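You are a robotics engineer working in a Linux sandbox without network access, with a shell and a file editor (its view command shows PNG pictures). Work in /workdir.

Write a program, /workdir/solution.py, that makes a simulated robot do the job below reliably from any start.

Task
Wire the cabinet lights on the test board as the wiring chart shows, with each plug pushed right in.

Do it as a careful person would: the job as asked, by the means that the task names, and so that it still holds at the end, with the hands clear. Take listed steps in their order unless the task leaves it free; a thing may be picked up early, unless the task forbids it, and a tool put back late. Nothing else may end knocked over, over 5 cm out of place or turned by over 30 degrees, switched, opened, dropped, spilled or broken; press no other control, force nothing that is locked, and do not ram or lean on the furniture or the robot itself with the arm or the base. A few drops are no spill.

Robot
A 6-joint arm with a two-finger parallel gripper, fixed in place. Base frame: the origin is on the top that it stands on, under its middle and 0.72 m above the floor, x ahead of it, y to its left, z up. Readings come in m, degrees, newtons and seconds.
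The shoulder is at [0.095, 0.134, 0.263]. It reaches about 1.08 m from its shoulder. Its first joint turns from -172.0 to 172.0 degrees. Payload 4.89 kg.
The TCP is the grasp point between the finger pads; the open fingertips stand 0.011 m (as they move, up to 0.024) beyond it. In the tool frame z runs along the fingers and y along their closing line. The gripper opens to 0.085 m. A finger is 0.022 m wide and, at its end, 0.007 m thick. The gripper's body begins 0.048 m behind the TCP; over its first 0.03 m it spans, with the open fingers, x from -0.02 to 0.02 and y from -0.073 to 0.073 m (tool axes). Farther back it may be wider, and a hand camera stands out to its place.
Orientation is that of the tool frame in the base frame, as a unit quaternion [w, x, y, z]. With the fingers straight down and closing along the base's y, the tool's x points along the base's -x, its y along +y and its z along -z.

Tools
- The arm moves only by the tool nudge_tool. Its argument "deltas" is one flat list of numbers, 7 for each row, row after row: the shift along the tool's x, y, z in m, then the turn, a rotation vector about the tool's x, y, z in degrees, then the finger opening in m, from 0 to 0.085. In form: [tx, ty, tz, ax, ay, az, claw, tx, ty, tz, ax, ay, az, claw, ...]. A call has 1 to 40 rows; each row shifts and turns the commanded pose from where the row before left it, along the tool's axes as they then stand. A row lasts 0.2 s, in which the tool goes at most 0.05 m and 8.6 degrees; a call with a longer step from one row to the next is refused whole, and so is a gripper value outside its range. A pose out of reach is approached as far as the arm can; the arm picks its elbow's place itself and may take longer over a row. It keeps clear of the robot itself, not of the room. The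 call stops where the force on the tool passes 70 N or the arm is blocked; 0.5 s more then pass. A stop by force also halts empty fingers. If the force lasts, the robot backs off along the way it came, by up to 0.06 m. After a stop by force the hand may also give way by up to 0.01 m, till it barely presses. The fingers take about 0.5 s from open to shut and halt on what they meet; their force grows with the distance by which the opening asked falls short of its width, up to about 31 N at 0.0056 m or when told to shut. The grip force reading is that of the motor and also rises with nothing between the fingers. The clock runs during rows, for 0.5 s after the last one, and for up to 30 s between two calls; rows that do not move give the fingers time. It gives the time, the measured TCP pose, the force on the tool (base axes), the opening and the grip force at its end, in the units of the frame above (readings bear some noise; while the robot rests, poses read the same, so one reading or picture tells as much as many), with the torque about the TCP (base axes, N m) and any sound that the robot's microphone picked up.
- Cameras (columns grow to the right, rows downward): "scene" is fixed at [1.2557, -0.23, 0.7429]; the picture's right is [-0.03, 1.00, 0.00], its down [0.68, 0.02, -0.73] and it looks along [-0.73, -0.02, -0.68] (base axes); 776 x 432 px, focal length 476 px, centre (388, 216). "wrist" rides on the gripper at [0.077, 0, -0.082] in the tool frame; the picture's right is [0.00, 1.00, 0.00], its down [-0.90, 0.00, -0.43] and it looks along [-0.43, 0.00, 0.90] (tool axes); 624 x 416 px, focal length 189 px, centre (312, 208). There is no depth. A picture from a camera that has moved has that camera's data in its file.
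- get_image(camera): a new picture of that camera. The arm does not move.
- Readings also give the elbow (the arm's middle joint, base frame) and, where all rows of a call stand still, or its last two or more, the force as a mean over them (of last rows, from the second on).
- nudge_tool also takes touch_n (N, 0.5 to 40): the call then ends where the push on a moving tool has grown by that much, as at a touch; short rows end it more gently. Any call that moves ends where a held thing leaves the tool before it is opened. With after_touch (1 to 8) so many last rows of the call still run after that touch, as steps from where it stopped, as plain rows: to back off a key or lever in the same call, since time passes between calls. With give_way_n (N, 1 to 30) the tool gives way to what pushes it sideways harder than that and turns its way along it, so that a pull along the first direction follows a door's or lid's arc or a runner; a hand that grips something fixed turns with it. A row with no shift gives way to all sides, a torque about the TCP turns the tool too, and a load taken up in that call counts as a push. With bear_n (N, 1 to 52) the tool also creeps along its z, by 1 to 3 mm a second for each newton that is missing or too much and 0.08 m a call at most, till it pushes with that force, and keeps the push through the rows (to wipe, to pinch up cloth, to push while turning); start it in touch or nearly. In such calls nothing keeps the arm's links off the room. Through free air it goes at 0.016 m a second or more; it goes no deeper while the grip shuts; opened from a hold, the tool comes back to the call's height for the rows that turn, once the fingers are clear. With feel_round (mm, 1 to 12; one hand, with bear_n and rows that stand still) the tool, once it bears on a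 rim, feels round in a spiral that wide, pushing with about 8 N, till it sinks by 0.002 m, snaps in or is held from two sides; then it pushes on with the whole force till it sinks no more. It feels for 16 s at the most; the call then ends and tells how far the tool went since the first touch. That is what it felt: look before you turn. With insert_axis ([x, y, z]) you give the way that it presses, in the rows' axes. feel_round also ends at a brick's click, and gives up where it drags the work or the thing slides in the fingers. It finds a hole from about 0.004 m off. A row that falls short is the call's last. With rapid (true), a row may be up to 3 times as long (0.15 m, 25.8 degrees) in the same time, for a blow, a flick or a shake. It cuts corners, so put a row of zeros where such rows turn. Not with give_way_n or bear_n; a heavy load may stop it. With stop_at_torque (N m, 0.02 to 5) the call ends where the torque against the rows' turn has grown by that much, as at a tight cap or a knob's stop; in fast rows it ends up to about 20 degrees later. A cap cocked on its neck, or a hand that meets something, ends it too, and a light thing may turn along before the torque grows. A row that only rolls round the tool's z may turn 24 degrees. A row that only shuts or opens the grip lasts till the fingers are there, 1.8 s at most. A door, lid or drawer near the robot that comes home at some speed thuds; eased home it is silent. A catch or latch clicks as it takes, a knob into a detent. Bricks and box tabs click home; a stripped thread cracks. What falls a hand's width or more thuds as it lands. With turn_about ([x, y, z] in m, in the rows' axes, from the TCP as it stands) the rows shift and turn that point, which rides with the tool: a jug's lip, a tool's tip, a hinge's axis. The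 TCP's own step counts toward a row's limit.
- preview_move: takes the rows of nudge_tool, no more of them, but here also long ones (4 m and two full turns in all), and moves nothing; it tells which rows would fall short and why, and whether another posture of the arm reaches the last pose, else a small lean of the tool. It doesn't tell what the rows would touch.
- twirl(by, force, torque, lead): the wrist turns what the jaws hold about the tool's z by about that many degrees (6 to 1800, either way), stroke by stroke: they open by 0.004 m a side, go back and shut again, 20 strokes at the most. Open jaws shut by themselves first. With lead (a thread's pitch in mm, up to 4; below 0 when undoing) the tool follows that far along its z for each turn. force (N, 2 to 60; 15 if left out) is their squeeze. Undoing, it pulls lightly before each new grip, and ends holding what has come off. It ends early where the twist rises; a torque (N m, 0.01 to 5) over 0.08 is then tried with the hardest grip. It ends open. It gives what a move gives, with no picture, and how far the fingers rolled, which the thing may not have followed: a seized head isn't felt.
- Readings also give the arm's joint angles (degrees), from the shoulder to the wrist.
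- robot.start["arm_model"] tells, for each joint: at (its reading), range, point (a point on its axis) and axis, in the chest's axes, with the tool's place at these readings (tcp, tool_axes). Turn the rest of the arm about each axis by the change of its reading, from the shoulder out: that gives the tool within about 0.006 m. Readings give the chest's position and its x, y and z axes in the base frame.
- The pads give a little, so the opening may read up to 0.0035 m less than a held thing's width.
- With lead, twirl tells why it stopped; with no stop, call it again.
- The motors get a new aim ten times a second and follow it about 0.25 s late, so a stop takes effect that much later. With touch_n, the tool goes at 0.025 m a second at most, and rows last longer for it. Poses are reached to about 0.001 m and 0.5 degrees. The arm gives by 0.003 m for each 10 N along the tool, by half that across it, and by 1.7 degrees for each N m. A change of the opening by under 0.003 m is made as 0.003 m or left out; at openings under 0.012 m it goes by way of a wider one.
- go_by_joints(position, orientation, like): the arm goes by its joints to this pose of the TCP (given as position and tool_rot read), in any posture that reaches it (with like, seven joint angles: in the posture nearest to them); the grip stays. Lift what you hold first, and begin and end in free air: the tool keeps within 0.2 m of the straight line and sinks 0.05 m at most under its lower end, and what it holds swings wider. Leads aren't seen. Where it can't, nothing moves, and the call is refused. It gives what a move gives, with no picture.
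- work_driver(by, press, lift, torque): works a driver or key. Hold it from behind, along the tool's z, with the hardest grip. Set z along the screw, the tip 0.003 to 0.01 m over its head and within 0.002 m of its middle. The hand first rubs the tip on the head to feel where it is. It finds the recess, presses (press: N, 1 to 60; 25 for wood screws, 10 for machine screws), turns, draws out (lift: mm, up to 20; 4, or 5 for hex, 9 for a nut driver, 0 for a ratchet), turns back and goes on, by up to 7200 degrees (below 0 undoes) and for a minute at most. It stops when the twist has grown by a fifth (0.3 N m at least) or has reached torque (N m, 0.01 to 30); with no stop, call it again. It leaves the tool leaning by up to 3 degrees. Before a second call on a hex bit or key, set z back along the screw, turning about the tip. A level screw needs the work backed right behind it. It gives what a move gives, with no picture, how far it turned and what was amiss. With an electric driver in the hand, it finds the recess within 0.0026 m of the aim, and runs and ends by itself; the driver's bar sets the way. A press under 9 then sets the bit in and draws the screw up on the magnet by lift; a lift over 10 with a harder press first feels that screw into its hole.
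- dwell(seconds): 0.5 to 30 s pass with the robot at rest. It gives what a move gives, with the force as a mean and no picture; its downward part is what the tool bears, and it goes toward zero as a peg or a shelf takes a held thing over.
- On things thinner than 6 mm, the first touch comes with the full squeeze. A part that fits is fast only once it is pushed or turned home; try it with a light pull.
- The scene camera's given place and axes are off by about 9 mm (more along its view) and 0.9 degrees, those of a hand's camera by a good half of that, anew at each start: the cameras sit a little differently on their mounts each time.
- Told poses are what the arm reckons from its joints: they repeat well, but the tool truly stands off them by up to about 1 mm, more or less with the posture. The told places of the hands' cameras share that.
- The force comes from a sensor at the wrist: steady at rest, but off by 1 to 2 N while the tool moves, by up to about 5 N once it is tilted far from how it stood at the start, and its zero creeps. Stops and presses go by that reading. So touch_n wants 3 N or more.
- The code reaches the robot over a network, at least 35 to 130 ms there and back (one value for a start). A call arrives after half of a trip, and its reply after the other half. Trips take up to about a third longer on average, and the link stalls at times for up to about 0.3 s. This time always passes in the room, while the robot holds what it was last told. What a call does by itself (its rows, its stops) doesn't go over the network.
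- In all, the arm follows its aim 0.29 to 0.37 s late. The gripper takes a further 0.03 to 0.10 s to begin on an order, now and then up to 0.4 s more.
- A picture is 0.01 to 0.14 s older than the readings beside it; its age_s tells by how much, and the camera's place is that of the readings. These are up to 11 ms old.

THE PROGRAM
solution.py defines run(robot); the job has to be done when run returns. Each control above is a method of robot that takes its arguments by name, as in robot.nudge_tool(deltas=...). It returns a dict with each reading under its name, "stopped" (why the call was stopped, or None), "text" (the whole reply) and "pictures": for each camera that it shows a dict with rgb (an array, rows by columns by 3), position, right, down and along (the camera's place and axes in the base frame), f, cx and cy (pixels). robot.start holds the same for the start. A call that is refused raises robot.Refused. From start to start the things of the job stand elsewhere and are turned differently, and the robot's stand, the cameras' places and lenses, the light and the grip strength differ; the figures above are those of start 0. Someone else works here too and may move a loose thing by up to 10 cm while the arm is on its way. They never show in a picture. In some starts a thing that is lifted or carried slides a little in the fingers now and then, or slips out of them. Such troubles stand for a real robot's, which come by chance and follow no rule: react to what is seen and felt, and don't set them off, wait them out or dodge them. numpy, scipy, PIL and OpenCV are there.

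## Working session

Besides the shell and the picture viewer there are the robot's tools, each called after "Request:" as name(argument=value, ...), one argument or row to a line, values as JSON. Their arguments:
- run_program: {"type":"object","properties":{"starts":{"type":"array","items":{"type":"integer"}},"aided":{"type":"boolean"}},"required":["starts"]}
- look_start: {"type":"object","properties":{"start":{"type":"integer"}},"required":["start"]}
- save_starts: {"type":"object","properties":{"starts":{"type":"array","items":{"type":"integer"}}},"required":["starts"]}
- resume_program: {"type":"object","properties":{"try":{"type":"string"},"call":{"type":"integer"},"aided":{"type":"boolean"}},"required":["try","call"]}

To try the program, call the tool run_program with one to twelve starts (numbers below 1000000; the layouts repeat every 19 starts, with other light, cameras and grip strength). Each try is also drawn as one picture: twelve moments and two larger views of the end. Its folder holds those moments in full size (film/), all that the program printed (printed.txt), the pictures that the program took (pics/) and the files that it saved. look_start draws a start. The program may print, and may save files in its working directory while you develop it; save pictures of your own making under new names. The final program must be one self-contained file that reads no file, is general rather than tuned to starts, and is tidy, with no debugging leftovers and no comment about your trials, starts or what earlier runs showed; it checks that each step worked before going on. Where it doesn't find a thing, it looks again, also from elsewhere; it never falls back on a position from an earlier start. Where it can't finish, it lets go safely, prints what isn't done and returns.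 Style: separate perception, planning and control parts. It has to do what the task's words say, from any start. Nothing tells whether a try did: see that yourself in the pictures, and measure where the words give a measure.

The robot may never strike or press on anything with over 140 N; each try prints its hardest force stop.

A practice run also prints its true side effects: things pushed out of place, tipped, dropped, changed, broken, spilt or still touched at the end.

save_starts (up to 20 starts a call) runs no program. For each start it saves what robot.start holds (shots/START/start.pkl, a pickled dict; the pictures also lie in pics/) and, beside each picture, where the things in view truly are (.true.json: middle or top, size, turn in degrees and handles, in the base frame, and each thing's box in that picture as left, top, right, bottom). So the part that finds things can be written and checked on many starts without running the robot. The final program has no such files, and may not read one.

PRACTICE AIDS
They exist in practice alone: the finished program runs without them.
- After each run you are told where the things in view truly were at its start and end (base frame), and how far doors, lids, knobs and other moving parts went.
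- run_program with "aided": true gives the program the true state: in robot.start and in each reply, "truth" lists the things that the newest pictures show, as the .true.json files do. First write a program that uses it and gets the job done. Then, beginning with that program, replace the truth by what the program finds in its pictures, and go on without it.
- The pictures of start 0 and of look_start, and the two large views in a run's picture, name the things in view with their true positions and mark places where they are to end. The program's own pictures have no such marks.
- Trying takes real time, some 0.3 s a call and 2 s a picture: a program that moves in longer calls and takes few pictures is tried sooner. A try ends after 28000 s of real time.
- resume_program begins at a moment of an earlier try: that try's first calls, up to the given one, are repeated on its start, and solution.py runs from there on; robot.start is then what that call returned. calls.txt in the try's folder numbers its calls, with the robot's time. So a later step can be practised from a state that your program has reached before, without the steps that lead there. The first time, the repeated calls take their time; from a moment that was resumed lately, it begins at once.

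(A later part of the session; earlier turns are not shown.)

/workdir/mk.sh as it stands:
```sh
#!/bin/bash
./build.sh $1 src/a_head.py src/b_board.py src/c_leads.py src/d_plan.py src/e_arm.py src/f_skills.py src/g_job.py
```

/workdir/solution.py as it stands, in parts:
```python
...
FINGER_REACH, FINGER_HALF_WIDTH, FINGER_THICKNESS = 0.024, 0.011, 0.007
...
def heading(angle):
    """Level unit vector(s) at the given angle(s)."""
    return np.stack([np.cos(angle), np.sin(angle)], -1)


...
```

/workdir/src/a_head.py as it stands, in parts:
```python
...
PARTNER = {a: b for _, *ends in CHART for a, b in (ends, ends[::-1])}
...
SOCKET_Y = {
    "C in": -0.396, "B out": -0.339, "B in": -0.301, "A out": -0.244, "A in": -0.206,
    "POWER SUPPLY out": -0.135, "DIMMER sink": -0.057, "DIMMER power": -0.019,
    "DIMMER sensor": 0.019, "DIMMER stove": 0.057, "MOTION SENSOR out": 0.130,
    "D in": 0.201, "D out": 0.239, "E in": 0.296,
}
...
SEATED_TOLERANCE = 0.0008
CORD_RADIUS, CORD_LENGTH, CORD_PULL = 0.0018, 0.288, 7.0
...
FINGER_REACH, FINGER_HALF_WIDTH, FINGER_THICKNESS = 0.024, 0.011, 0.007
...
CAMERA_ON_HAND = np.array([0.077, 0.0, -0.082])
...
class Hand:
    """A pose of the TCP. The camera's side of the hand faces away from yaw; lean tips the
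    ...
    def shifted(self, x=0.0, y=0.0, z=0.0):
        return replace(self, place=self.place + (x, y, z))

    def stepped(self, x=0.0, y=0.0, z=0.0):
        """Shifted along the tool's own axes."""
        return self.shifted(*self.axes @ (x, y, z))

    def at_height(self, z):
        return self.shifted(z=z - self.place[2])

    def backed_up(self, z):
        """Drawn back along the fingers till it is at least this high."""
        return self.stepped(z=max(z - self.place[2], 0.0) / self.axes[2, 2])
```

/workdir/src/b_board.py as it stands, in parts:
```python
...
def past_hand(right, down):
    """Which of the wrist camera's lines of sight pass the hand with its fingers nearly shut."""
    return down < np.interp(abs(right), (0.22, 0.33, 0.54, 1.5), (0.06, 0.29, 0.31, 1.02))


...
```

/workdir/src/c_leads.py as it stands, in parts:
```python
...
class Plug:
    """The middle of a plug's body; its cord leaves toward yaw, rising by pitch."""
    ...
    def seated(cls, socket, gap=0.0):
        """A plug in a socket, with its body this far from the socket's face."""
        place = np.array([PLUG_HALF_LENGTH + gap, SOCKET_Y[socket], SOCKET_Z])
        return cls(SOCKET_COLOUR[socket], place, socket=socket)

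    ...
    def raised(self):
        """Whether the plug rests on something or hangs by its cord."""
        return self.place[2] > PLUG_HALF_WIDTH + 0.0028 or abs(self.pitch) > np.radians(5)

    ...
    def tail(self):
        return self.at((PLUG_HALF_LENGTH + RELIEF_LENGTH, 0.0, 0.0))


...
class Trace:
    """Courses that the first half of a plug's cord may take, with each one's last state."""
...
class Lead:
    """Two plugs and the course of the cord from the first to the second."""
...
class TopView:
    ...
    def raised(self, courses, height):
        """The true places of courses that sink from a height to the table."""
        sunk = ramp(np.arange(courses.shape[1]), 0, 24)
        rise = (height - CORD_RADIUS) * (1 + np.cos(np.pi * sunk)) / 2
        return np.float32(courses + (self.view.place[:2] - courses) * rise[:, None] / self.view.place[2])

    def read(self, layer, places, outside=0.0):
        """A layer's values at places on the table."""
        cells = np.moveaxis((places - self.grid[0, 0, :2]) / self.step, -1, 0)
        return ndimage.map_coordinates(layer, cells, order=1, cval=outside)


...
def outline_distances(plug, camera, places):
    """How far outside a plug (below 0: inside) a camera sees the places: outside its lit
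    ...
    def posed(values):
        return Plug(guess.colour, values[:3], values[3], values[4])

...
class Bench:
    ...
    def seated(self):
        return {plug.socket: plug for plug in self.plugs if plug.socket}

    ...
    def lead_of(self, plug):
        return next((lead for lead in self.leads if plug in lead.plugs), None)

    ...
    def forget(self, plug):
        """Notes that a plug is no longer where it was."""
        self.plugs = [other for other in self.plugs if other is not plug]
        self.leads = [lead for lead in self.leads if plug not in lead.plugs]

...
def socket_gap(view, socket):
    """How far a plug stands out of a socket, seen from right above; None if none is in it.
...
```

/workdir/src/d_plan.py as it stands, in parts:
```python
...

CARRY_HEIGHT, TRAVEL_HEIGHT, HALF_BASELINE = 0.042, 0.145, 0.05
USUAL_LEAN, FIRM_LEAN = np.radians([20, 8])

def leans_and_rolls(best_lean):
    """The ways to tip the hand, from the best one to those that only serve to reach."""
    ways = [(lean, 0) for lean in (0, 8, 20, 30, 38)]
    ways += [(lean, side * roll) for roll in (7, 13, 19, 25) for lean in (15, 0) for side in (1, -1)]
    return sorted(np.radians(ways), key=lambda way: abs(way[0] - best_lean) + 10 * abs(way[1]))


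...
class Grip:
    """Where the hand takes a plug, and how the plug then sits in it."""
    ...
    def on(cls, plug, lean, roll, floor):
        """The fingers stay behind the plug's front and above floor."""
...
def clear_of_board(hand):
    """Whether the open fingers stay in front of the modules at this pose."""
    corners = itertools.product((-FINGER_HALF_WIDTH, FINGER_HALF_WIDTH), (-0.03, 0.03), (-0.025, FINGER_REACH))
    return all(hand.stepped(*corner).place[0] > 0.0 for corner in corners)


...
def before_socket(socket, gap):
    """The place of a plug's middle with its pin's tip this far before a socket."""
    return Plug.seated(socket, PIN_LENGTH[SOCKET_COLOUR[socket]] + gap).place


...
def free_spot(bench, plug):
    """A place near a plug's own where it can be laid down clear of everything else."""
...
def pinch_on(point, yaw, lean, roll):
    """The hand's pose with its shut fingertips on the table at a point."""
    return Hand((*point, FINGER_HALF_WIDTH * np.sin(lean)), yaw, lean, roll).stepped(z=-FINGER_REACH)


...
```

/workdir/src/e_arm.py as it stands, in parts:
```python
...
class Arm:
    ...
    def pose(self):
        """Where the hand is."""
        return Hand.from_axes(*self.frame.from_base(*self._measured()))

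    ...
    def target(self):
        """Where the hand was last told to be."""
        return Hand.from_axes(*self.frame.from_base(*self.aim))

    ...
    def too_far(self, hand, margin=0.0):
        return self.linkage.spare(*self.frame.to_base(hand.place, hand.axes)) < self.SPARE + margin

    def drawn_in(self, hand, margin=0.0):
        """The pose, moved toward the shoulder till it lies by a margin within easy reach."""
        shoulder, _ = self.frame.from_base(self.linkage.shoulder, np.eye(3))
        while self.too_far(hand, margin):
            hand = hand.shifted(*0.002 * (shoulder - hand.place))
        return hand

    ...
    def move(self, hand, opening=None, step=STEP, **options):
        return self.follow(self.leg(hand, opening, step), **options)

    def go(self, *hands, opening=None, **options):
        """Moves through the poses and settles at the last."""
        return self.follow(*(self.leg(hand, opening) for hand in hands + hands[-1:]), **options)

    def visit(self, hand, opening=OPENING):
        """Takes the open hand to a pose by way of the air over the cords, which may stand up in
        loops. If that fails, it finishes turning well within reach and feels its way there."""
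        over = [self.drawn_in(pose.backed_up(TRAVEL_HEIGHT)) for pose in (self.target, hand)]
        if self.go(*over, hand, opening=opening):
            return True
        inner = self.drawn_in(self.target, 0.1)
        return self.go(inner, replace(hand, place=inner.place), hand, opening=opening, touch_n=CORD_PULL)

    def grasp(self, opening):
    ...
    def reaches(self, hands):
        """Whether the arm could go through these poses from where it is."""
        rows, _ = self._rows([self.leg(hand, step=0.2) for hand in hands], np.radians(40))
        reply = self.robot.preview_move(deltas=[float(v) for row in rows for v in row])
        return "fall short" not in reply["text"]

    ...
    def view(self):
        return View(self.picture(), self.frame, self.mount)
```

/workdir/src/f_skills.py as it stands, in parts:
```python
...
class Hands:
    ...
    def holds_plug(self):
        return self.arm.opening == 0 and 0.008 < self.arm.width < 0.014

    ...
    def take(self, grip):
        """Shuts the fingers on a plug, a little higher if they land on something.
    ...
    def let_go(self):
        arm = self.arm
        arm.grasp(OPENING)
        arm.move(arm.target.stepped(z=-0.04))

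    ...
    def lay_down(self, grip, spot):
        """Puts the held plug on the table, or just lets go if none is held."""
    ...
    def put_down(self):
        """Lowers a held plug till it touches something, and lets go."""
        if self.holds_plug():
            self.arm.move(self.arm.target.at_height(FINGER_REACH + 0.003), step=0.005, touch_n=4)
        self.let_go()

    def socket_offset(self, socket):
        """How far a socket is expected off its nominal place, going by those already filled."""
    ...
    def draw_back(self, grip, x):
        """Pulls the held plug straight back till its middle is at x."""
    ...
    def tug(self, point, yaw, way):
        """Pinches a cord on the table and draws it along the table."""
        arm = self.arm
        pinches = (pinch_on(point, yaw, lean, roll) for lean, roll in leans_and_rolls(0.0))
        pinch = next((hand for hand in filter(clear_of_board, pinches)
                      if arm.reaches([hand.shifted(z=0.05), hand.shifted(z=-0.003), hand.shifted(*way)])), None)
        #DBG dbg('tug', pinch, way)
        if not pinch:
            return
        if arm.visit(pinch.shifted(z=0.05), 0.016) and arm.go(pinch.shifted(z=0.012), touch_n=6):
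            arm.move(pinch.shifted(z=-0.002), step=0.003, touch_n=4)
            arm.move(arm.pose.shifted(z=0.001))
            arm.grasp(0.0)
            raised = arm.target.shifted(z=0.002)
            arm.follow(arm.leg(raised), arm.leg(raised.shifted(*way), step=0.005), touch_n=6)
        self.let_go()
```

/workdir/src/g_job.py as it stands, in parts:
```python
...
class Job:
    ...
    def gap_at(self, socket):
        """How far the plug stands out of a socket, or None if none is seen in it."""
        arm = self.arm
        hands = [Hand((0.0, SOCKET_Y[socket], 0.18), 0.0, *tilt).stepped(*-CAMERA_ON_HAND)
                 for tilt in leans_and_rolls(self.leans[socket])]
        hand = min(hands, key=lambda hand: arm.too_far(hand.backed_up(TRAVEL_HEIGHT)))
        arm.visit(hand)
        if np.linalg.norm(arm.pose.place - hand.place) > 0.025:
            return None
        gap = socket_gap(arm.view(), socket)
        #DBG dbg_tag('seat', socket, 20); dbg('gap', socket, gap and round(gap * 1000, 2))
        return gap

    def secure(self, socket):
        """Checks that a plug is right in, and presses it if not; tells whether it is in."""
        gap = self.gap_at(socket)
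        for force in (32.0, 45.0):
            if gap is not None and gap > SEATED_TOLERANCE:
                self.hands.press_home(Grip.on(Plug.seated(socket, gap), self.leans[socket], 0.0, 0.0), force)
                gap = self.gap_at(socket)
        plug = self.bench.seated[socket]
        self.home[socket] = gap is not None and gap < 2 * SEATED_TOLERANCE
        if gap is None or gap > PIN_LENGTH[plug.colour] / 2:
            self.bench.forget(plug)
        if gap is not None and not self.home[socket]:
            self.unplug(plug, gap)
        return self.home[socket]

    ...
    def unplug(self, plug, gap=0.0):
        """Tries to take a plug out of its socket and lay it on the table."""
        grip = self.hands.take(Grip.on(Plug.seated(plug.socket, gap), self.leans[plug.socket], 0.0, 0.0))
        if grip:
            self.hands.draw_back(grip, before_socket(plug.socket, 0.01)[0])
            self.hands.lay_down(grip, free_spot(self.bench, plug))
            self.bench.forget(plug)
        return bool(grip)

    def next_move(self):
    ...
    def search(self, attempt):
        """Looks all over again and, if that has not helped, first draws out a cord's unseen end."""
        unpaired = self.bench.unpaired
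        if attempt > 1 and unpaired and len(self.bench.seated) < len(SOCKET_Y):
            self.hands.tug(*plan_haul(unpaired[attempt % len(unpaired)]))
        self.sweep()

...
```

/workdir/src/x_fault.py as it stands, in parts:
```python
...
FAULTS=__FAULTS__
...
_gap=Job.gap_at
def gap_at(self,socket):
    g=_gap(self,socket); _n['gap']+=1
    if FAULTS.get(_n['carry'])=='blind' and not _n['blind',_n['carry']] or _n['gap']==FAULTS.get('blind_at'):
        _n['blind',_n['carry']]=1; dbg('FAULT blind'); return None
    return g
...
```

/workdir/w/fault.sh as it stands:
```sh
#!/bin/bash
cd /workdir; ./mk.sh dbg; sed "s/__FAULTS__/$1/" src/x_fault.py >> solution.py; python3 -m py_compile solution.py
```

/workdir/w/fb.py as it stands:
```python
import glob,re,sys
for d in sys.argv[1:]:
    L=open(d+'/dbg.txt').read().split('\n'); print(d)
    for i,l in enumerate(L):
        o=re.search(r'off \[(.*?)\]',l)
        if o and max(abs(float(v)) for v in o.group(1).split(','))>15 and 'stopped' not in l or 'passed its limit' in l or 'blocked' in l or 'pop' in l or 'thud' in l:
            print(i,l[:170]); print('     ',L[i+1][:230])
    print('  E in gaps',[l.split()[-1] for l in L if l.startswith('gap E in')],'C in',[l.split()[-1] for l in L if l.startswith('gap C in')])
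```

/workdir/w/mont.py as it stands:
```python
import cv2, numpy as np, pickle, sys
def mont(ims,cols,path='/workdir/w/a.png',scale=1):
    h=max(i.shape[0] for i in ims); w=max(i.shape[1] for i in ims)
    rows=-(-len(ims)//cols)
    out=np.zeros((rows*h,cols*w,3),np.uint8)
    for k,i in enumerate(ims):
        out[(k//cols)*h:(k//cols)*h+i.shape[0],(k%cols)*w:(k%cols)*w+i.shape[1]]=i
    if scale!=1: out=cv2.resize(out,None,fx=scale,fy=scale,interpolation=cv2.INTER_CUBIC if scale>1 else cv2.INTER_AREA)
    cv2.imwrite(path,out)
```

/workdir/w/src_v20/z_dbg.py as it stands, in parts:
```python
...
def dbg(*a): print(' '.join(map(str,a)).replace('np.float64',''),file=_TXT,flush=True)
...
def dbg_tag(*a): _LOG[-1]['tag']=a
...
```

View /workdir/w/a.png

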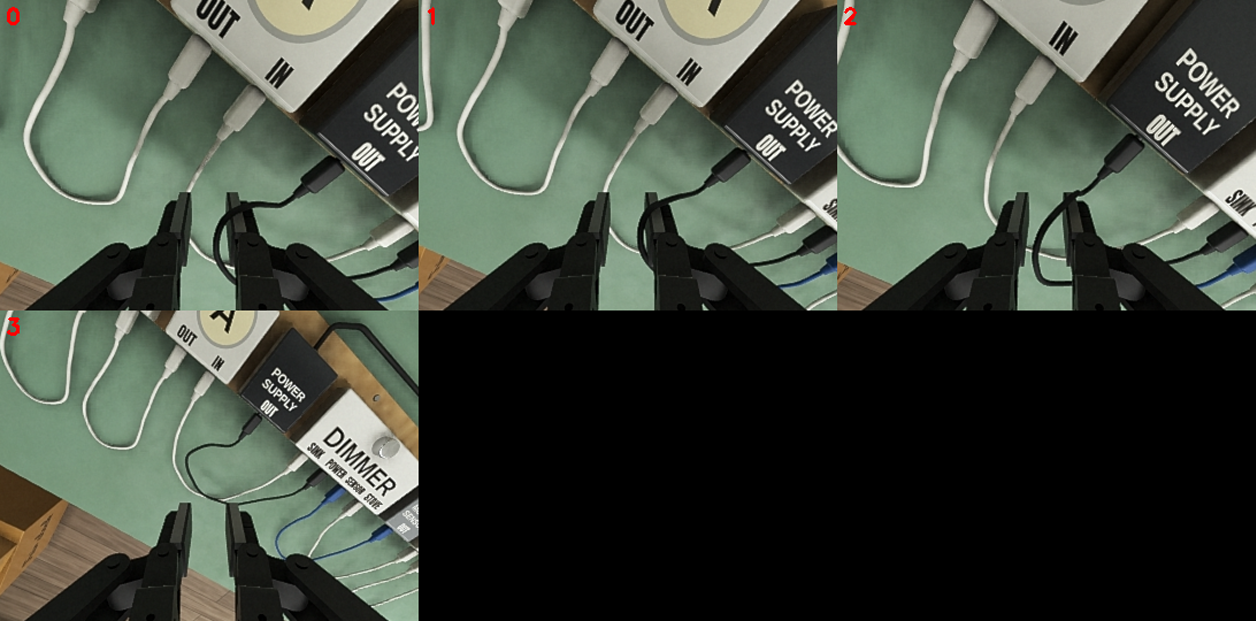

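```bash
cd /workdir; cp -r src w/src_v21; python3 - <<'E'
import re
def sub(path, old, new):
    s=open(path).read(); assert s.count(old)==1,(path,old,s.count(old)); open(path,'w').write(s.replace(old,new))
sub('src/d_plan.py',"CARRY_HEIGHT, TRAVEL_HEIGHT, HALF_BASELINE = 0.042, 0.145, 0.05\n",
    "CARRY_HEIGHT, TRAVEL_HEIGHT, CLEAR_HEIGHT = 0.042, 0.145, 0.2\nHALF_BASELINE = 0.05\n")
sub('src/e_arm.py','''        loops. If that fails, it finishes turning well within reach and feels its way there."""
        over = [self.drawn_in(pose.backed_up(TRAVEL_HEIGHT)) for pose in (self.target, hand)]
        if self.go(*over, hand, opening=opening):
            return True
        inner = self.drawn_in(self.target, 0.1)
        return self.go(inner, replace(hand, place=inner.place), hand, opening=opening, touch_n=CORD_PULL)
''','''        loops. If that fails, it gets clear, turns well within reach and feels its way there."""
        over = [self.drawn_in(pose.backed_up(TRAVEL_HEIGHT)) for pose in (self.target, hand)]
        if self.go(*over, hand, opening=opening):
            return True
        self.lift_clear()
        inner = self.drawn_in(self.target, 0.1)
        return self.go(inner, replace(hand, place=inner.place), hand, opening=opening, touch_n=CORD_PULL)

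    def lift_clear(self):
        """Feels its way up till no plugged-in cord could still hang on a finger.

        One that does is given slack, so that it falls off."""
        for _ in range(4):
            if self.move(self.drawn_in(self.target.backed_up(CLEAR_HEIGHT)), touch_n=CORD_PULL):
                return
            slack = 0.04 * self.force / max(np.linalg.norm(self.force), 2.0)
            self.move(self.target.shifted(*slack).backed_up(0.075), step=0.01)
''')
sub('src/f_skills.py','''            self.arm.move(self.arm.target.at_height(FINGER_REACH + 0.003), step=0.005, touch_n=4)
        self.let_go()
''','''            self.arm.move(self.arm.target.at_height(FINGER_REACH + 0.003), step=0.005, touch_n=4)
        self.let_go()
        self.arm.lift_clear()
''')
sub('src/f_skills.py','''step=0.005), touch_n=6)
        self.let_go()''','''step=0.005), touch_n=6)
        self.let_go()
        arm.lift_clear()''')
sub('src/g_job.py','''        """How far the plug stands out of a socket, or None if none is seen in it."""
        arm = self.arm
        hands = [Hand((0.0, SOCKET_Y[socket], 0.18), 0.0, *tilt).stepped(*-CAMERA_ON_HAND)
                 for tilt in leans_and_rolls(self.leans[socket])]
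        hand = min(hands, key=lambda hand: arm.too_far(hand.backed_up(TRAVEL_HEIGHT)))
        arm.visit(hand)
        if np.linalg.norm(arm.pose.place - hand.place) > 0.025:
            return None
        gap = socket_gap(arm.view(), socket)
        #DBG dbg_tag('seat', socket, 20); dbg('gap', socket, gap and round(gap * 1000, 2))
        return gap
''','''        """How far the plug stands out of a socket, or None if two looks show none in it."""
        arm = self.arm
        for camera in ((0.0, SOCKET_Y[socket], 0.18), (0.004, SOCKET_Y[socket] - 0.004, 0.17)):
            hands = [Hand(camera, 0.0, *tilt).stepped(*-CAMERA_ON_HAND)
                     for tilt in leans_and_rolls(self.leans[socket])]
            hand = min(hands, key=lambda hand: arm.too_far(hand.backed_up(TRAVEL_HEIGHT)))
            arm.visit(hand)
            if np.linalg.norm(arm.pose.place - hand.place) < 0.025:
                gap = socket_gap(arm.view(), socket)
                #DBG dbg_tag('seat', socket, 20); dbg('gap', socket, gap and round(gap * 1000, 2))
                if gap is not None:
                    return gap
        return None
''')
sub('src/g_job.py','''        self.home[socket] = gap is not None and gap < 2 * SEATED_TOLERANCE
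''','''        self.home[socket] = right_in(gap)
''')
sub('src/g_job.py','''        grip = self.hands.take(Grip.on(Plug.seated(plug.socket, gap), self.leans[plug.socket], 0.0, 0.0))
        if grip:
            self.hands.draw_back(grip, before_socket(plug.socket, 0.01)[0])
            self.hands.lay_down(grip, free_spot(self.bench, plug))
            self.bench.forget(plug)
        return bool(grip)
''','''        hands = self.hands
        grip = hands.take(Grip.on(Plug.seated(plug.socket, gap), self.leans[plug.socket], 0.0, 0.0))
        if not grip:
            return False
        hands.draw_back(grip, before_socket(plug.socket, 0.01)[0])
        drawn = hands.holds_plug()
        hands.lay_down(grip, free_spot(self.bench, plug))
        if drawn:
            self.bench.forget(plug)
        return drawn
''')
sub('src/g_job.py','''        """Looks all over again and, if that has not helped, first draws out a cord's unseen end."""
        unpaired = self.bench.unpaired
        if attempt > 1 and unpaired and len(self.bench.seated) < len(SOCKET_Y):
''','''        """Looks for the cords' unseen ends in the sockets where they belong and all over the
        table. If that has not helped before, it first draws one of them out."""
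        bench, unpaired = self.bench, self.bench.unpaired
        for socket in (PARTNER[plug.socket] for plug in unpaired if plug.socket):
            if socket not in bench.seated and right_in(self.gap_at(socket)):
                bench.plugs.append(Plug.seated(socket))
        if attempt > 1 and unpaired and len(bench.seated) < len(SOCKET_Y):
''')
s=open('src/c_leads.py').read().rstrip('\n')+'''


def right_in(gap):
    """Whether a reading of socket_gap shows a plug that is pushed right in."""
    return gap is not None and gap < 2 * SEATED_TOLERANCE
'''
open('src/c_leads.py','w').write(s)
E
grep -n "def socket_gap" -B4 src/c_leads.py; python3 w/fb.py runs/022_*; grep -h "^gap" runs/02[012]_*/dbg.txt | awk '{print $NF}' | sort -n | awk '{a[NR]=$1} END{print NR, a[1],a[2],a[3],a[int(NR*0.05)],a[int(NR/2)],a[int(NR*0.95)],a[NR-2],a[NR-1],a[NR]}'
```

```text
365-        self.plugs = [plug for plug in self.plugs if plug.socket or self.lead_of(plug) or plug.colour in missing]
366-        #DBG self.top = top
367-
368-
369:def socket_gap(view, socket):
runs/022_start110
  E in gaps ['-0.25', '-0.49'] C in ['-0.05', '0.25']
runs/022_start83
348   mv t423.5 [155.8, 257.4, 176.9] ylr -9.2 5.0 0.2 off [2.9, -33.0, 92.0] F [-0.4, 1.1, -0.1] w 0.0209  
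        mv t436.8 [153.9, 289.9, 85.0] ylr -37.6 20.2 -0.0 off [1.0, -0.5, 0.1] F [0.1, 1.0, -1.3] w 0.0209  
  E in gaps ['-0.71', '-0.51'] C in ['-0.36', '-0.4']
runs/022_start84
455   mv t588.4 [28.0, 57.0, 49.6] ylr -0.2 17.4 0.1 off [16.0, 0.1, 1.0] F [42.3, -1.4, -3.8] w 0.0121  
        mv t589.5 [21.2, 56.8, 50.2] ylr -0.2 17.8 0.2 off [12.7, -0.1, 1.6] F [35.7, -0.7, -2.2] w 0.0121  
457   mv t590.6 [21.0, 56.8, 50.3] ylr -0.2 17.5 0.2 off [16.0, -0.1, 1.7] F [44.5, -1.4, -3.2] w 0.0121  
        mv t591.8 [20.4, 57.1, 50.5] ylr -0.3 17.1 0.2 off [18.9, 0.2, 1.9] F [49.7, -1.4, -4.1] w 0.0121  
458   mv t591.8 [20.4, 57.1, 50.5] ylr -0.3 17.1 0.2 off [18.9, 0.2, 1.9] F [49.7, -1.4, -4.1] w 0.0121  
        mv t592.9 [19.5, 57.1, 50.9] ylr -0.4 16.7 0.1 off [21.1, 0.2, 2.3] F [56.8, -3.5, -5.4] w 0.0121  
459   mv t592.9 [19.5, 57.1, 50.9] ylr -0.4 16.7 0.1 off [21.1, 0.2, 2.3] F [56.8, -3.5, -5.4] w 0.0121  
      push DIMMER stove [0. 0.] jammed
  E in gaps ['-0.33', '-0.16'] C in ['-0.25', '-0.45']
runs/022_start95
  E in gaps ['0.48', '0.48'] C in ['-0.11', '-0.16']
runs/022_start97
  E in gaps ['-0.34', '-0.46'] C in ['-0.31', '-0.3']
423 -0.71 -0.7 -0.61 -0.4 -0.05 0.5 5.59 7.24 7.4
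```

```bash
cd /workdir; grep "^gap" runs/02[012]_*/dbg.txt | awk '$NF>1.5'; python3 - <<'E'
s=open('src/x_fault.py').read()
s=s.replace("g=_gap(self,socket); _n['gap']+=1","g=_gap(self,socket); _n['gap']+=1; _n[socket]+=1\n    if FAULTS.get(socket)==_n[socket]: dbg('FAULT blind',socket); return None")
open('src/x_fault.py','w').write(s)
E
w/fault.sh "{3:'drop',7:'mouth',99:'wrong','DIMMER power':2,'DIMMER sensor':1}"
```

```text
runs/020_start75/dbg.txt:gap D in 4.59
runs/020_start75/dbg.txt:gap D in 1.7
runs/020_start75/dbg.txt:gap D in 4.59
runs/020_start75/dbg.txt:gap DIMMER sink 5.59
runs/020_start75/dbg.txt:gap POWER SUPPLY out 3.64
runs/020_start75/dbg.txt:gap POWER SUPPLY out 2.99
runs/020_start75/dbg.txt:gap POWER SUPPLY out 3.06
runs/020_start75/dbg.txt:gap A in None
runs/020_start87/dbg.txt:gap DIMMER sensor 7.4
runs/020_start87/dbg.txt:gap DIMMER sensor 7.24
```

Request:
resume_program(
  try="runs/022_start83",
  call=1,
)

```text
start 83: the program ran to its end; ended at 863 s after 546 calls; force stops 0; side effects: none; picture: runs/025_start83/film.png
truly, at the start (base frame, m): white lead middle [0.462, 0.179, 0.002]; white plug middle [0.367, 0.173, 0.006], turned 75.0 degrees; white plug middle [0.383, 0.231, 0.006], turned 75.0 degrees; white lead middle [0.485, 0.433, 0.003]; white plug middle [0.414, 0.369, 0.007], turned 117.0 degrees; white plug middle [0.391, 0.424, 0.006], turned 111.0 degrees; white lead middle [0.393, 0.37, 0.002]; white plug middle [0.301, 0.349, 0.006], turned 84.0 degrees; white plug middle [0.307, 0.409, 0.006], turned 84.0 degrees; black lead middle [0.426, 0.495, 0.002]; black plug middle [0.331, 0.493, 0.006], turned 72.0 degrees; black plug middle [0.349, 0.55, 0.006], turned 72.0 degrees; blue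 lead middle [0.399, 0.732, 0.002]; blue plug middle [0.341, 0.657, 0.006], turned 119.0 degrees; blue plug middle [0.303, 0.705, 0.006], turned 125.0 degrees; white lead middle [0.424, 0.752, 0.004]
truly, at the end (base frame, m): white lead middle [0.34, 0.205, 0.013]; white plug middle [0.253, 0.189, 0.026], turned 90.0 degrees; white plug middle [0.253, 0.246, 0.026], turned 90.0 degrees; white lead middle [0.338, 0.453, 0.016]; white plug middle [0.253, 0.379, 0.027], turned 90.0 degrees; white plug middle [0.253, 0.528, 0.026], turned 90.0 degrees; white lead middle [0.342, 0.312, 0.014]; white plug middle [0.253, 0.284, 0.026], turned 90.0 degrees; white plug middle [0.253, 0.341, 0.027], turned 90.0 degrees; black lead middle [0.34, 0.507, 0.013]; black plug middle [0.253, 0.45, 0.026], turned 90.0 degrees; black plug middle [0.253, 0.566, 0.026], turned 90.0 degrees; blue lead middle [0.341, 0.659, 0.013]; blue plug middle [0.251, 0.604, 0.026], turned 90.0 degrees; blue plug middle [0.251, 0.715, 0.026], turned 90.0 degrees; white lead middle [0.338, 0.713, 0.016]
All leads are plugged in as the chart shows.
```

```bash
cd /workdir; grep -n "FAULT\|MOVE\|tug\|pop\|UNPAIRED\|gap.*None" runs/025_start83/dbg.txt | sed 's/|.*UNPAIRED/ UNPAIRED/' | cut -c1-120; python3 w/fb.py runs/025_start83; grep -n "gap A in None" -B12 runs/020_start75/dbg.txt | cut -c1-150
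```

```text
24:MOVE 0.0 white [ 0.141 -0.354  0.006] -15 B out
53:FAULT wrong
54:MOVE -6.0 white [ 0.104 -0.426  0.006] 45 B in
83:MOVE 0.0 black [ 0.09  -0.095  0.006] -15 POWER SUPPLY out
94:FAULT drop
104:MOVE 0.0 black [ 0.064 -0.115  0.006] -8 POWER SUPPLY out
133:MOVE -6.0 black [ 0.104 -0.036  0.006] -45 DIMMER power
162:MOVE 0.0 blue [0.102 0.074 0.006] 30 DIMMER sensor
190:FAULT blind DIMMER sensor
194:MOVE 0.0 blue [0.055 0.119 0.006] -30 MOTION SENSOR out
205:FAULT mouth
215:MOVE 0.0 blue [0.031 0.13  0.006] -30 MOTION SENSOR out
246:MOVE -6.0 blue [0.015 0.014 0.006] 7 DIMMER sensor
258:MOVE 0.0 white [0.088 0.172 0.006] -30 DIMMER stove
287:MOVE -6.0 white [0.106 0.224 0.006] -67 D in
316:MOVE 0.0 white [0.057 0.306 0.006] -15 D out
345:MOVE -6.0 white [0.072 0.361 0.006] -38 E in
376:MOVE 2.2 white [ 0.151 -0.162  0.006] 22 DIMMER sink
406:MOVE -6.0 white [ 0.163 -0.211  0.006] 83 A in
435:MOVE 20.0 white [ 0.013 -0.301  0.026] 0 None
440:  mv t581.9 [37.3, -300.8, 48.1] ylr -0.4 20.0 0.2 off [0.7, 0.1, 0.5] F [-0.3, 0.3, -0.5] w 0.012  {'heard': 'pop'}
450:MOVE -6.0 white [ 0.068 -0.279  0.006] -45 C in
479:MOVE 3.6 white [ 0.059 -0.234  0.006] -8 B in
509:MOVE 3.0 white [ 0.062 -0.178  0.006] -30 A out
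516:tug Hand(place=array([ 0.10748335, -0.2082063 ,  0.024     ]), yaw=np.float32(-0.5380622), lean=(0.0), roll=(0.0)) [
529:MOVE 3.0 white [ 0.098 -0.198  0.006] -45 A out
536:tug Hand(place=array([ 0.12180969, -0.22289537,  0.024     ]), yaw=np.float32(-0.78209436), lean=(0.0), roll=(0.0)) 
549:MOVE -6.0 white [ 0.12  -0.216  0.006] -52 A out
602:FAULT blind DIMMER power
605:bench 13 blu MOTION SENSOR out-DIMMER sensor 6/74  UNPAIRED ['blackPOWER SUPPLY out']
608:bench 13 blu MOTION SENSOR out-DIMMER sensor 5/75  UNPAIRED ['blackPOWER SUPPLY out']
611:bench 13 blu MOTION SENSOR out-DIMMER sensor 7/73  UNPAIRED ['blackPOWER SUPPLY out']
614:bench 13 blu MOTION SENSOR out-DIMMER sensor 5/75  UNPAIRED ['blackPOWER SUPPLY out']
runs/025_start83
345   mv t441.3 [159.6, 260.0, 170.1] ylr -15.8 8.1 0.6 off [5.4, -30.9, 86.0] F [-0.8, 0.9, -0.6] w 0.0209  
        mv t443.4 [157.5, 244.5, 200.8] ylr -15.7 8.1 0.5 off [-0.6, -0.6, -0.2] F [-0.7, 0.8, -1.0] w 0.0209  
439   mv t581.9 [37.3, -300.8, 48.1] ylr -0.4 20.0 0.2 off [0.7, 0.1, 0.5] F [-0.3, 0.3, -0.5] w 0.012  {'heard': 'pop'}
        mv t583.2 [44.4, -301.3, 47.6] ylr -0.4 20.0 0.2 off [-0.3, -0.3, -0.0] F [-0.6, 0.5, -0.8] w 0.012  
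  E in gaps ['-0.79', '-0.74'] C in ['-0.21', '-0.2', '-0.35']
693-  mv t760.9 [23.9, -136.2, 48.4] ylr -0.0 18.9 0.1 off [0.0, 0.0, 0.0] F [0.8, -0.1, -0.9] w 0.012  
694-offset POWER SUPPLY out [-0.1 -1.1  0.6]
695-  mv t762.0 [23.9, -136.2, 48.4] ylr -0.0 18.9 0.1 off [0.0, 0.0, 0.0] F [0.4, 0.3, -0.2] w 0.0207  
696-  mv t762.9 [36.8, -136.4, 86.7] ylr -0.0 18.9 0.2 off [-0.0, -0.1, 0.5] F [0.1, 0.0, -0.7] w 0.0207  
697-  mv t764.1 [44.5, -135.2, 76.5] ylr -0.0 19.9 0.2 off [0.2, -0.2, -0.1] F [-0.0, 0.1, -0.4] w 0.0207  
698-  pic 109 wrist
699-gap POWER SUPPLY out -0.08
700-  mv t766.1 [171.9, -77.3, 182.7] ylr -0.1 0.2 -0.2 off [-0.1, -0.3, -0.3] F [-0.3, 0.7, 0.1] w 0.0207  
701-  pic 110 wrist
702-bench 15 bla DIMMER power-POWER SUPPLY out 15/65 | blu DIMMER sensor-MOTION SENSOR out 7/73 | whi A out-B in 4/54 | whi B out-C in 4/76 | whi DIMM
703-  mv t769.6 [44.2, -205.6, 76.8] ylr -0.1 20.0 -0.1 off [-0.1, 0.4, 0.2] F [0.2, 0.7, -0.1] w 0.0207  
704-  pic 111 wrist
705:gap A in None
```

View /workdir/runs/025_start83/film.png

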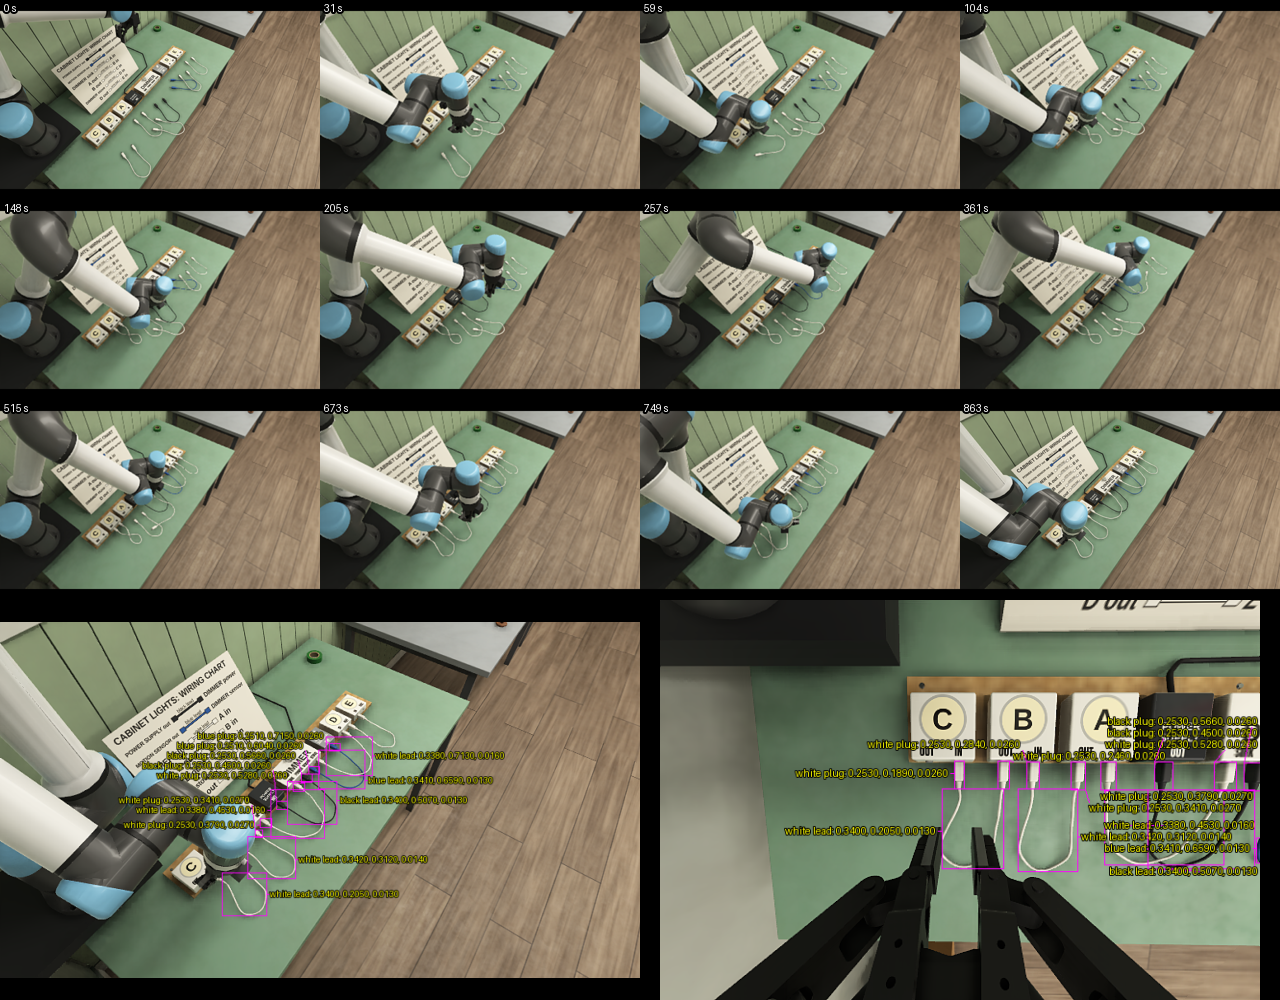

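```bash
cd /workdir; ./mk.sh final; wc solution.py; awk 'length>110{print FILENAME":"FNR": "length}' src/[a-g]_*.py | wc -l; awk 'length>110{print FNR": "$0}' solution.py; python3 -m pyflakes solution.py 2>&1 | head; python3 -m pycodestyle --max-line-length=120 solution.py 2>&1 | head -20; python3 - <<'E'
import ast,re
src=open('/workdir/solution.py').read(); t=ast.parse(src)
names=set()
for n in ast.walk(t):
    if isinstance(n,(ast.FunctionDef,ast.ClassDef)): names.add(n.name)
    if isinstance(n,ast.Name) and isinstance(n.ctx,ast.Store): names.add(n.id)
    if isinstance(n,ast.Attribute) and isinstance(n.ctx,ast.Store): names.add(n.attr)
    if isinstance(n,ast.alias): names.add(n.asname or n.name)
    if isinstance(n,ast.arg): names.add(n.arg)
print([n for n in sorted(names) if len(re.findall(r'\b'+re.escape(n)+r'\b',src))<2])
print(re.findall(r'\n{4,}',src), [l for l in src.splitlines() if '#' in l and not l.startswith('# ===')])
E
```

```text
 1543  8203 71721 solution.py
13
202:     return np.float32(past_hand((columns - view.centre[0]) / view.focal, (rows - view.centre[1]) / view.focal))
560:             least, most = 0.5 - 0.5 * np.tanh((outline_distances(posed(values), camera, places) - swell) / 0.0008)
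564:         return np.concatenate(parts + [(rise / 0.002 / leeway, pitch / 0.1 / leeway, swell / 0.0003, sunk / 0.0001)])
612:             fronts.append((top.raised(courses, plug.tail[2]), np.c_[places / 0.003, heading(angles) / 0.3, surplus / 0.009], costs))
614:     return Trace([course for front in courses for course in front], np.concatenate(states), np.concatenate(costs))
628:     return Lead((first, second), np.concatenate([a.courses[best], b.courses[partner[best]][-2::-1]]), costs[best])
714:         self.plugs = [plug for plug in self.plugs if plug.socket or self.lead_of(plug) or plug.colour in missing]
827:     corners = itertools.product((-FINGER_HALF_WIDTH, FINGER_HALF_WIDTH), (-0.03, 0.03), (-0.025, FINGER_REACH))
895:     return sum(weight * part ** k * (1 - part) ** (3 - k) * corners[k] for k, weight in enumerate((1, 3, 3, 1)))
1079:                 self.aim = self.aim[0] + 0.4 * off, self.aim[1] @ Rotation.from_rotvec(0.3 * twist).as_matrix()
1292:                       if arm.reaches([hand.shifted(z=0.05), hand.shifted(z=-0.003), hand.shifted(*way)])), None)
python3.13: No module named pyflakes
python3.13: No module named pycodestyle
['__post_init__', 'run']
['\n\n\n\n', '\n\n\n\n', '\n\n\n\n'] ['# Job data', "# Middle, width and brightness of each module's top: C, B, A, supply, dimmer, sensor, D, E.", "# How far from the socket a seated plug's body is seen to end, and the leeway on that.", '# Perception: cameras and the board', '# Perception: plugs and cords', '# Planning', '# Control: the arm', '# Control: handling plugs', '# The job']
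```

```bash
cd /workdir; python3 - <<'E'
def sub(path, old, new):
    s=open(path).read(); assert s.count(old)==1,(path,old,s.count(old)); open(path,'w').write(s.replace(old,new))
sub('src/b_board.py','''    return np.float32(past_hand((columns - view.centre[0]) / view.focal, (rows - view.centre[1]) / view.focal))
''','''    right, down = (columns - view.centre[0]) / view.focal, (rows - view.centre[1]) / view.focal
    return np.float32(past_hand(right, down))
''')
sub('src/c_leads.py','''            least, most = 0.5 - 0.5 * np.tanh((outline_distances(posed(values), camera, places) - swell) / 0.0008)
''','''            outside = outline_distances(posed(values), camera, places) - swell
            least, most = 0.5 - 0.5 * np.tanh(outside / 0.0008)
''')
sub('src/c_leads.py','''        return np.concatenate(parts + [(rise / 0.002 / leeway, pitch / 0.1 / leeway, swell / 0.0003, sunk / 0.0001)])
''','''        unlikely = rise / 0.002 / leeway, pitch / 0.1 / leeway, swell / 0.0003, sunk / 0.0001
        return np.concatenate(parts + [unlikely])
''')
sub('src/c_leads.py','''            fronts.append((top.raised(courses, plug.tail[2]), np.c_[places / 0.003, heading(angles) / 0.3, surplus / 0.009], costs))
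    courses, states, costs = zip(*fronts)
    return Trace([course for front in courses for course in front], np.concatenate(states), np.concatenate(costs))
''','''            states = np.c_[places / 0.003, heading(angles) / 0.3, surplus / 0.009]
            fronts.append((top.raised(courses, plug.tail[2]), states, costs))
    courses, states, costs = zip(*fronts)
    return Trace(list(itertools.chain(*courses)), np.concatenate(states), np.concatenate(costs))
''')
sub('src/c_leads.py','''    return Lead((first, second), np.concatenate([a.courses[best], b.courses[partner[best]][-2::-1]]), costs[best])
''','''    cord = np.concatenate([a.courses[best], b.courses[partner[best]][-2::-1]])
    return Lead((first, second), cord, costs[best])
''')
sub('src/c_leads.py','''        self.plugs = [plug for plug in self.plugs if plug.socket or self.lead_of(plug) or plug.colour in missing]
''','''        self.plugs = [plug for plug in self.plugs
                      if plug.socket or self.lead_of(plug) or plug.colour in missing]
''')
sub('src/d_plan.py','''    corners = itertools.product((-FINGER_HALF_WIDTH, FINGER_HALF_WIDTH), (-0.03, 0.03), (-0.025, FINGER_REACH))
    return all(hand.stepped(*corner).place[0] > 0.0 for corner in corners)
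''','''    extent = (-FINGER_HALF_WIDTH, FINGER_HALF_WIDTH), (-0.03, 0.03), (-0.025, FINGER_REACH)
    return all(hand.stepped(*corner).place[0] > 0.0 for corner in itertools.product(*extent))
''')
sub('src/d_plan.py','''    return sum(weight * part ** k * (1 - part) ** (3 - k) * corners[k] for k, weight in enumerate((1, 3, 3, 1)))
''','''    return sum(weight * part ** k * (1 - part) ** (3 - k) * corners[k]
               for k, weight in enumerate((1, 3, 3, 1)))
''')
sub('src/e_arm.py','''                self.aim = self.aim[0] + 0.4 * off, self.aim[1] @ Rotation.from_rotvec(0.3 * twist).as_matrix()
''','''                drift = Rotation.from_rotvec(0.3 * twist).as_matrix()
                self.aim = self.aim[0] + 0.4 * off, self.aim[1] @ drift
''')
sub('src/f_skills.py','''        arm = self.arm
        pinches = (pinch_on(point, yaw, lean, roll) for lean, roll in leans_and_rolls(0.0))
        pinch = next((hand for hand in filter(clear_of_board, pinches)
                      if arm.reaches([hand.shifted(z=0.05), hand.shifted(z=-0.003), hand.shifted(*way)])), None)
''','''        def feasible(hand):
            poses = [hand.shifted(z=0.05), hand.shifted(z=-0.003), hand.shifted(*way)]
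            return clear_of_board(hand) and arm.reaches(poses)

        arm = self.arm
        pinches = (pinch_on(point, yaw, lean, roll) for lean, roll in leans_and_rolls(0.0))
        pinch = next(filter(feasible, pinches), None)
''')
import glob
for i,p in enumerate(sorted(glob.glob('src/[a-g]_*.py'))):
    s=open(p).read().strip('\n')+'\n'
    open(p,'w').write(s if i==0 else '\n\n'+s)
E
./mk.sh final; awk 'length>110{print FNR": "$0}' solution.py; python3 -c "
import re;print(re.findall(r'\n{4,}',open('/workdir/solution.py').read()))"; grep -n -B3 -A3 "^# [A-Z][a-z]*\(:.*\| data\| job\)\?$" solution.py | head -70
```

```text
[]
19-from scipy.spatial.transform import Rotation
20-
21-# ======================================================================================
22:# Job data
23-# ======================================================================================
24-
25-CHART = (
--
132-
133-
134-# ======================================================================================
135:# Perception: cameras and the board
136-# ======================================================================================
137-
138-class View:
--
352-
353-
354-# ======================================================================================
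355:# Perception: plugs and cords
356-# ======================================================================================
357-
358-@dataclass(eq=False)
--
743-
744-
745-# ======================================================================================
746:# Planning
747-# ======================================================================================
748-
749-CARRY_HEIGHT, TRAVEL_HEIGHT, CLEAR_HEIGHT = 0.042, 0.145, 0.2
--
989-
990-
991-# ======================================================================================
992:# Control: the arm
993-# ======================================================================================
994-
995-class Arm:
--
1131-
1132-
1133-# ======================================================================================
1134:# Control: handling plugs
1135-# ======================================================================================
1136-
1137-class Hands:
--
1311-
1312-
1313-# ======================================================================================
1314:# The job
1315-# ======================================================================================
1316-
1317-class Job:
```

```bash
cd /workdir; ls runs/022_start97 runs/022_start97/pics | head -24; ls runs/022_start97/pics | tail -3; cat runs/022_start97/pics/$(ls runs/022_start97/pics | grep json | tail -1); echo; cat w/lib.py | head -40; cp solution.py w/final_candidate1.py
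```

```text
runs/022_start97:
calls.txt
dbg.txt
film
film.png
log.pkl
pics
printed.txt
solution.py

runs/022_start97/pics:
000_scene.json
000_scene.png
000_wrist.json
000_wrist.png
004_wrist.json
004_wrist.png
007_wrist.json
007_wrist.png
009_wrist.json
009_wrist.png
012_wrist.json
012_wrist.png
014_wrist.json
436_wrist.png
438_wrist.json
438_wrist.png
{"position": [0.2414, 0.8835, 0.179], "right": [0.0009, 0.9926, 0.1215], "down": [0.9016, -0.0533, 0.4292], "along": [0.4325, 0.1092, -0.895], "f": 188.9, "cx": 312.0, "cy": 208.0, "age_s": 0.024}
import pickle,numpy as np,sys,cv2,glob,json
sys.path.insert(0,'/workdir'); sys.path.insert(0,'/workdir/w')
from mont import mont
np.set_printoptions(precision=3,suppress=True,linewidth=200)
import types
def module(*files):
    m=types.ModuleType('S'); sys.modules['S']=m
    src=''.join(open('/workdir/src/'+f).read() for f in files).replace('#DBG ','')
    open('/workdir/w/_cat.py','w').write(src)
    exec(compile(src,'/workdir/w/_cat.py','exec'),m.__dict__); return m
def load(path):
    L=pickle.load(open(path,'rb'))
    for e in L:
        if isinstance(e['pic']['rgb'],bytes): e['pic']['rgb']=cv2.imdecode(np.frombuffer(e['pic']['rgb'],np.uint8),1)
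    return L
def bgr(a): return np.ascontiguousarray(np.uint8(np.clip(a,0,255))[...,::-1])
def surveys():
    for d in sorted(glob.glob('runs/009_*')+glob.glob('runs/010_*')+['runs/008_start19','runs/008_start26'],key=lambda d:d[-2:]):
        try: L=load(d+'/log.pkl')
        except Exception: continue
        if len(L)>=7: yield d[-2:],L

COL=[(0,0,255),(255,0,255),(0,160,255),(255,128,0),(0,120,0),(128,0,128),(0,255,255),(255,255,0)]
def draw(top,plugs,leads):
    im=bgr(top.view.sample(top.grid))
    px=lambda q:tuple(int(round(v)) for v in ((q-top.grid[0,0,:2])/top.step)[::-1])
    for k,l in enumerate(leads):
        cv2.polylines(im,[np.array([px(q) for q in l.cord])],False,COL[k%8],1)
        cv2.putText(im,'%.0f/%.0f'%(l.cost,l.certainty),px(l.cord[len(l.cord)//2]+(0.012,-0.02)),0,0.4,COL[k%8],1)
    for p in plugs:
        cv2.line(im,px(top.flat(p.place)),px(top.flat(p.tail)),(0,0,255),1); cv2.circle(im,px(top.flat(p.place)),2,(0,200,0) if p.socket else (0,200,255),-1)
    return im
```

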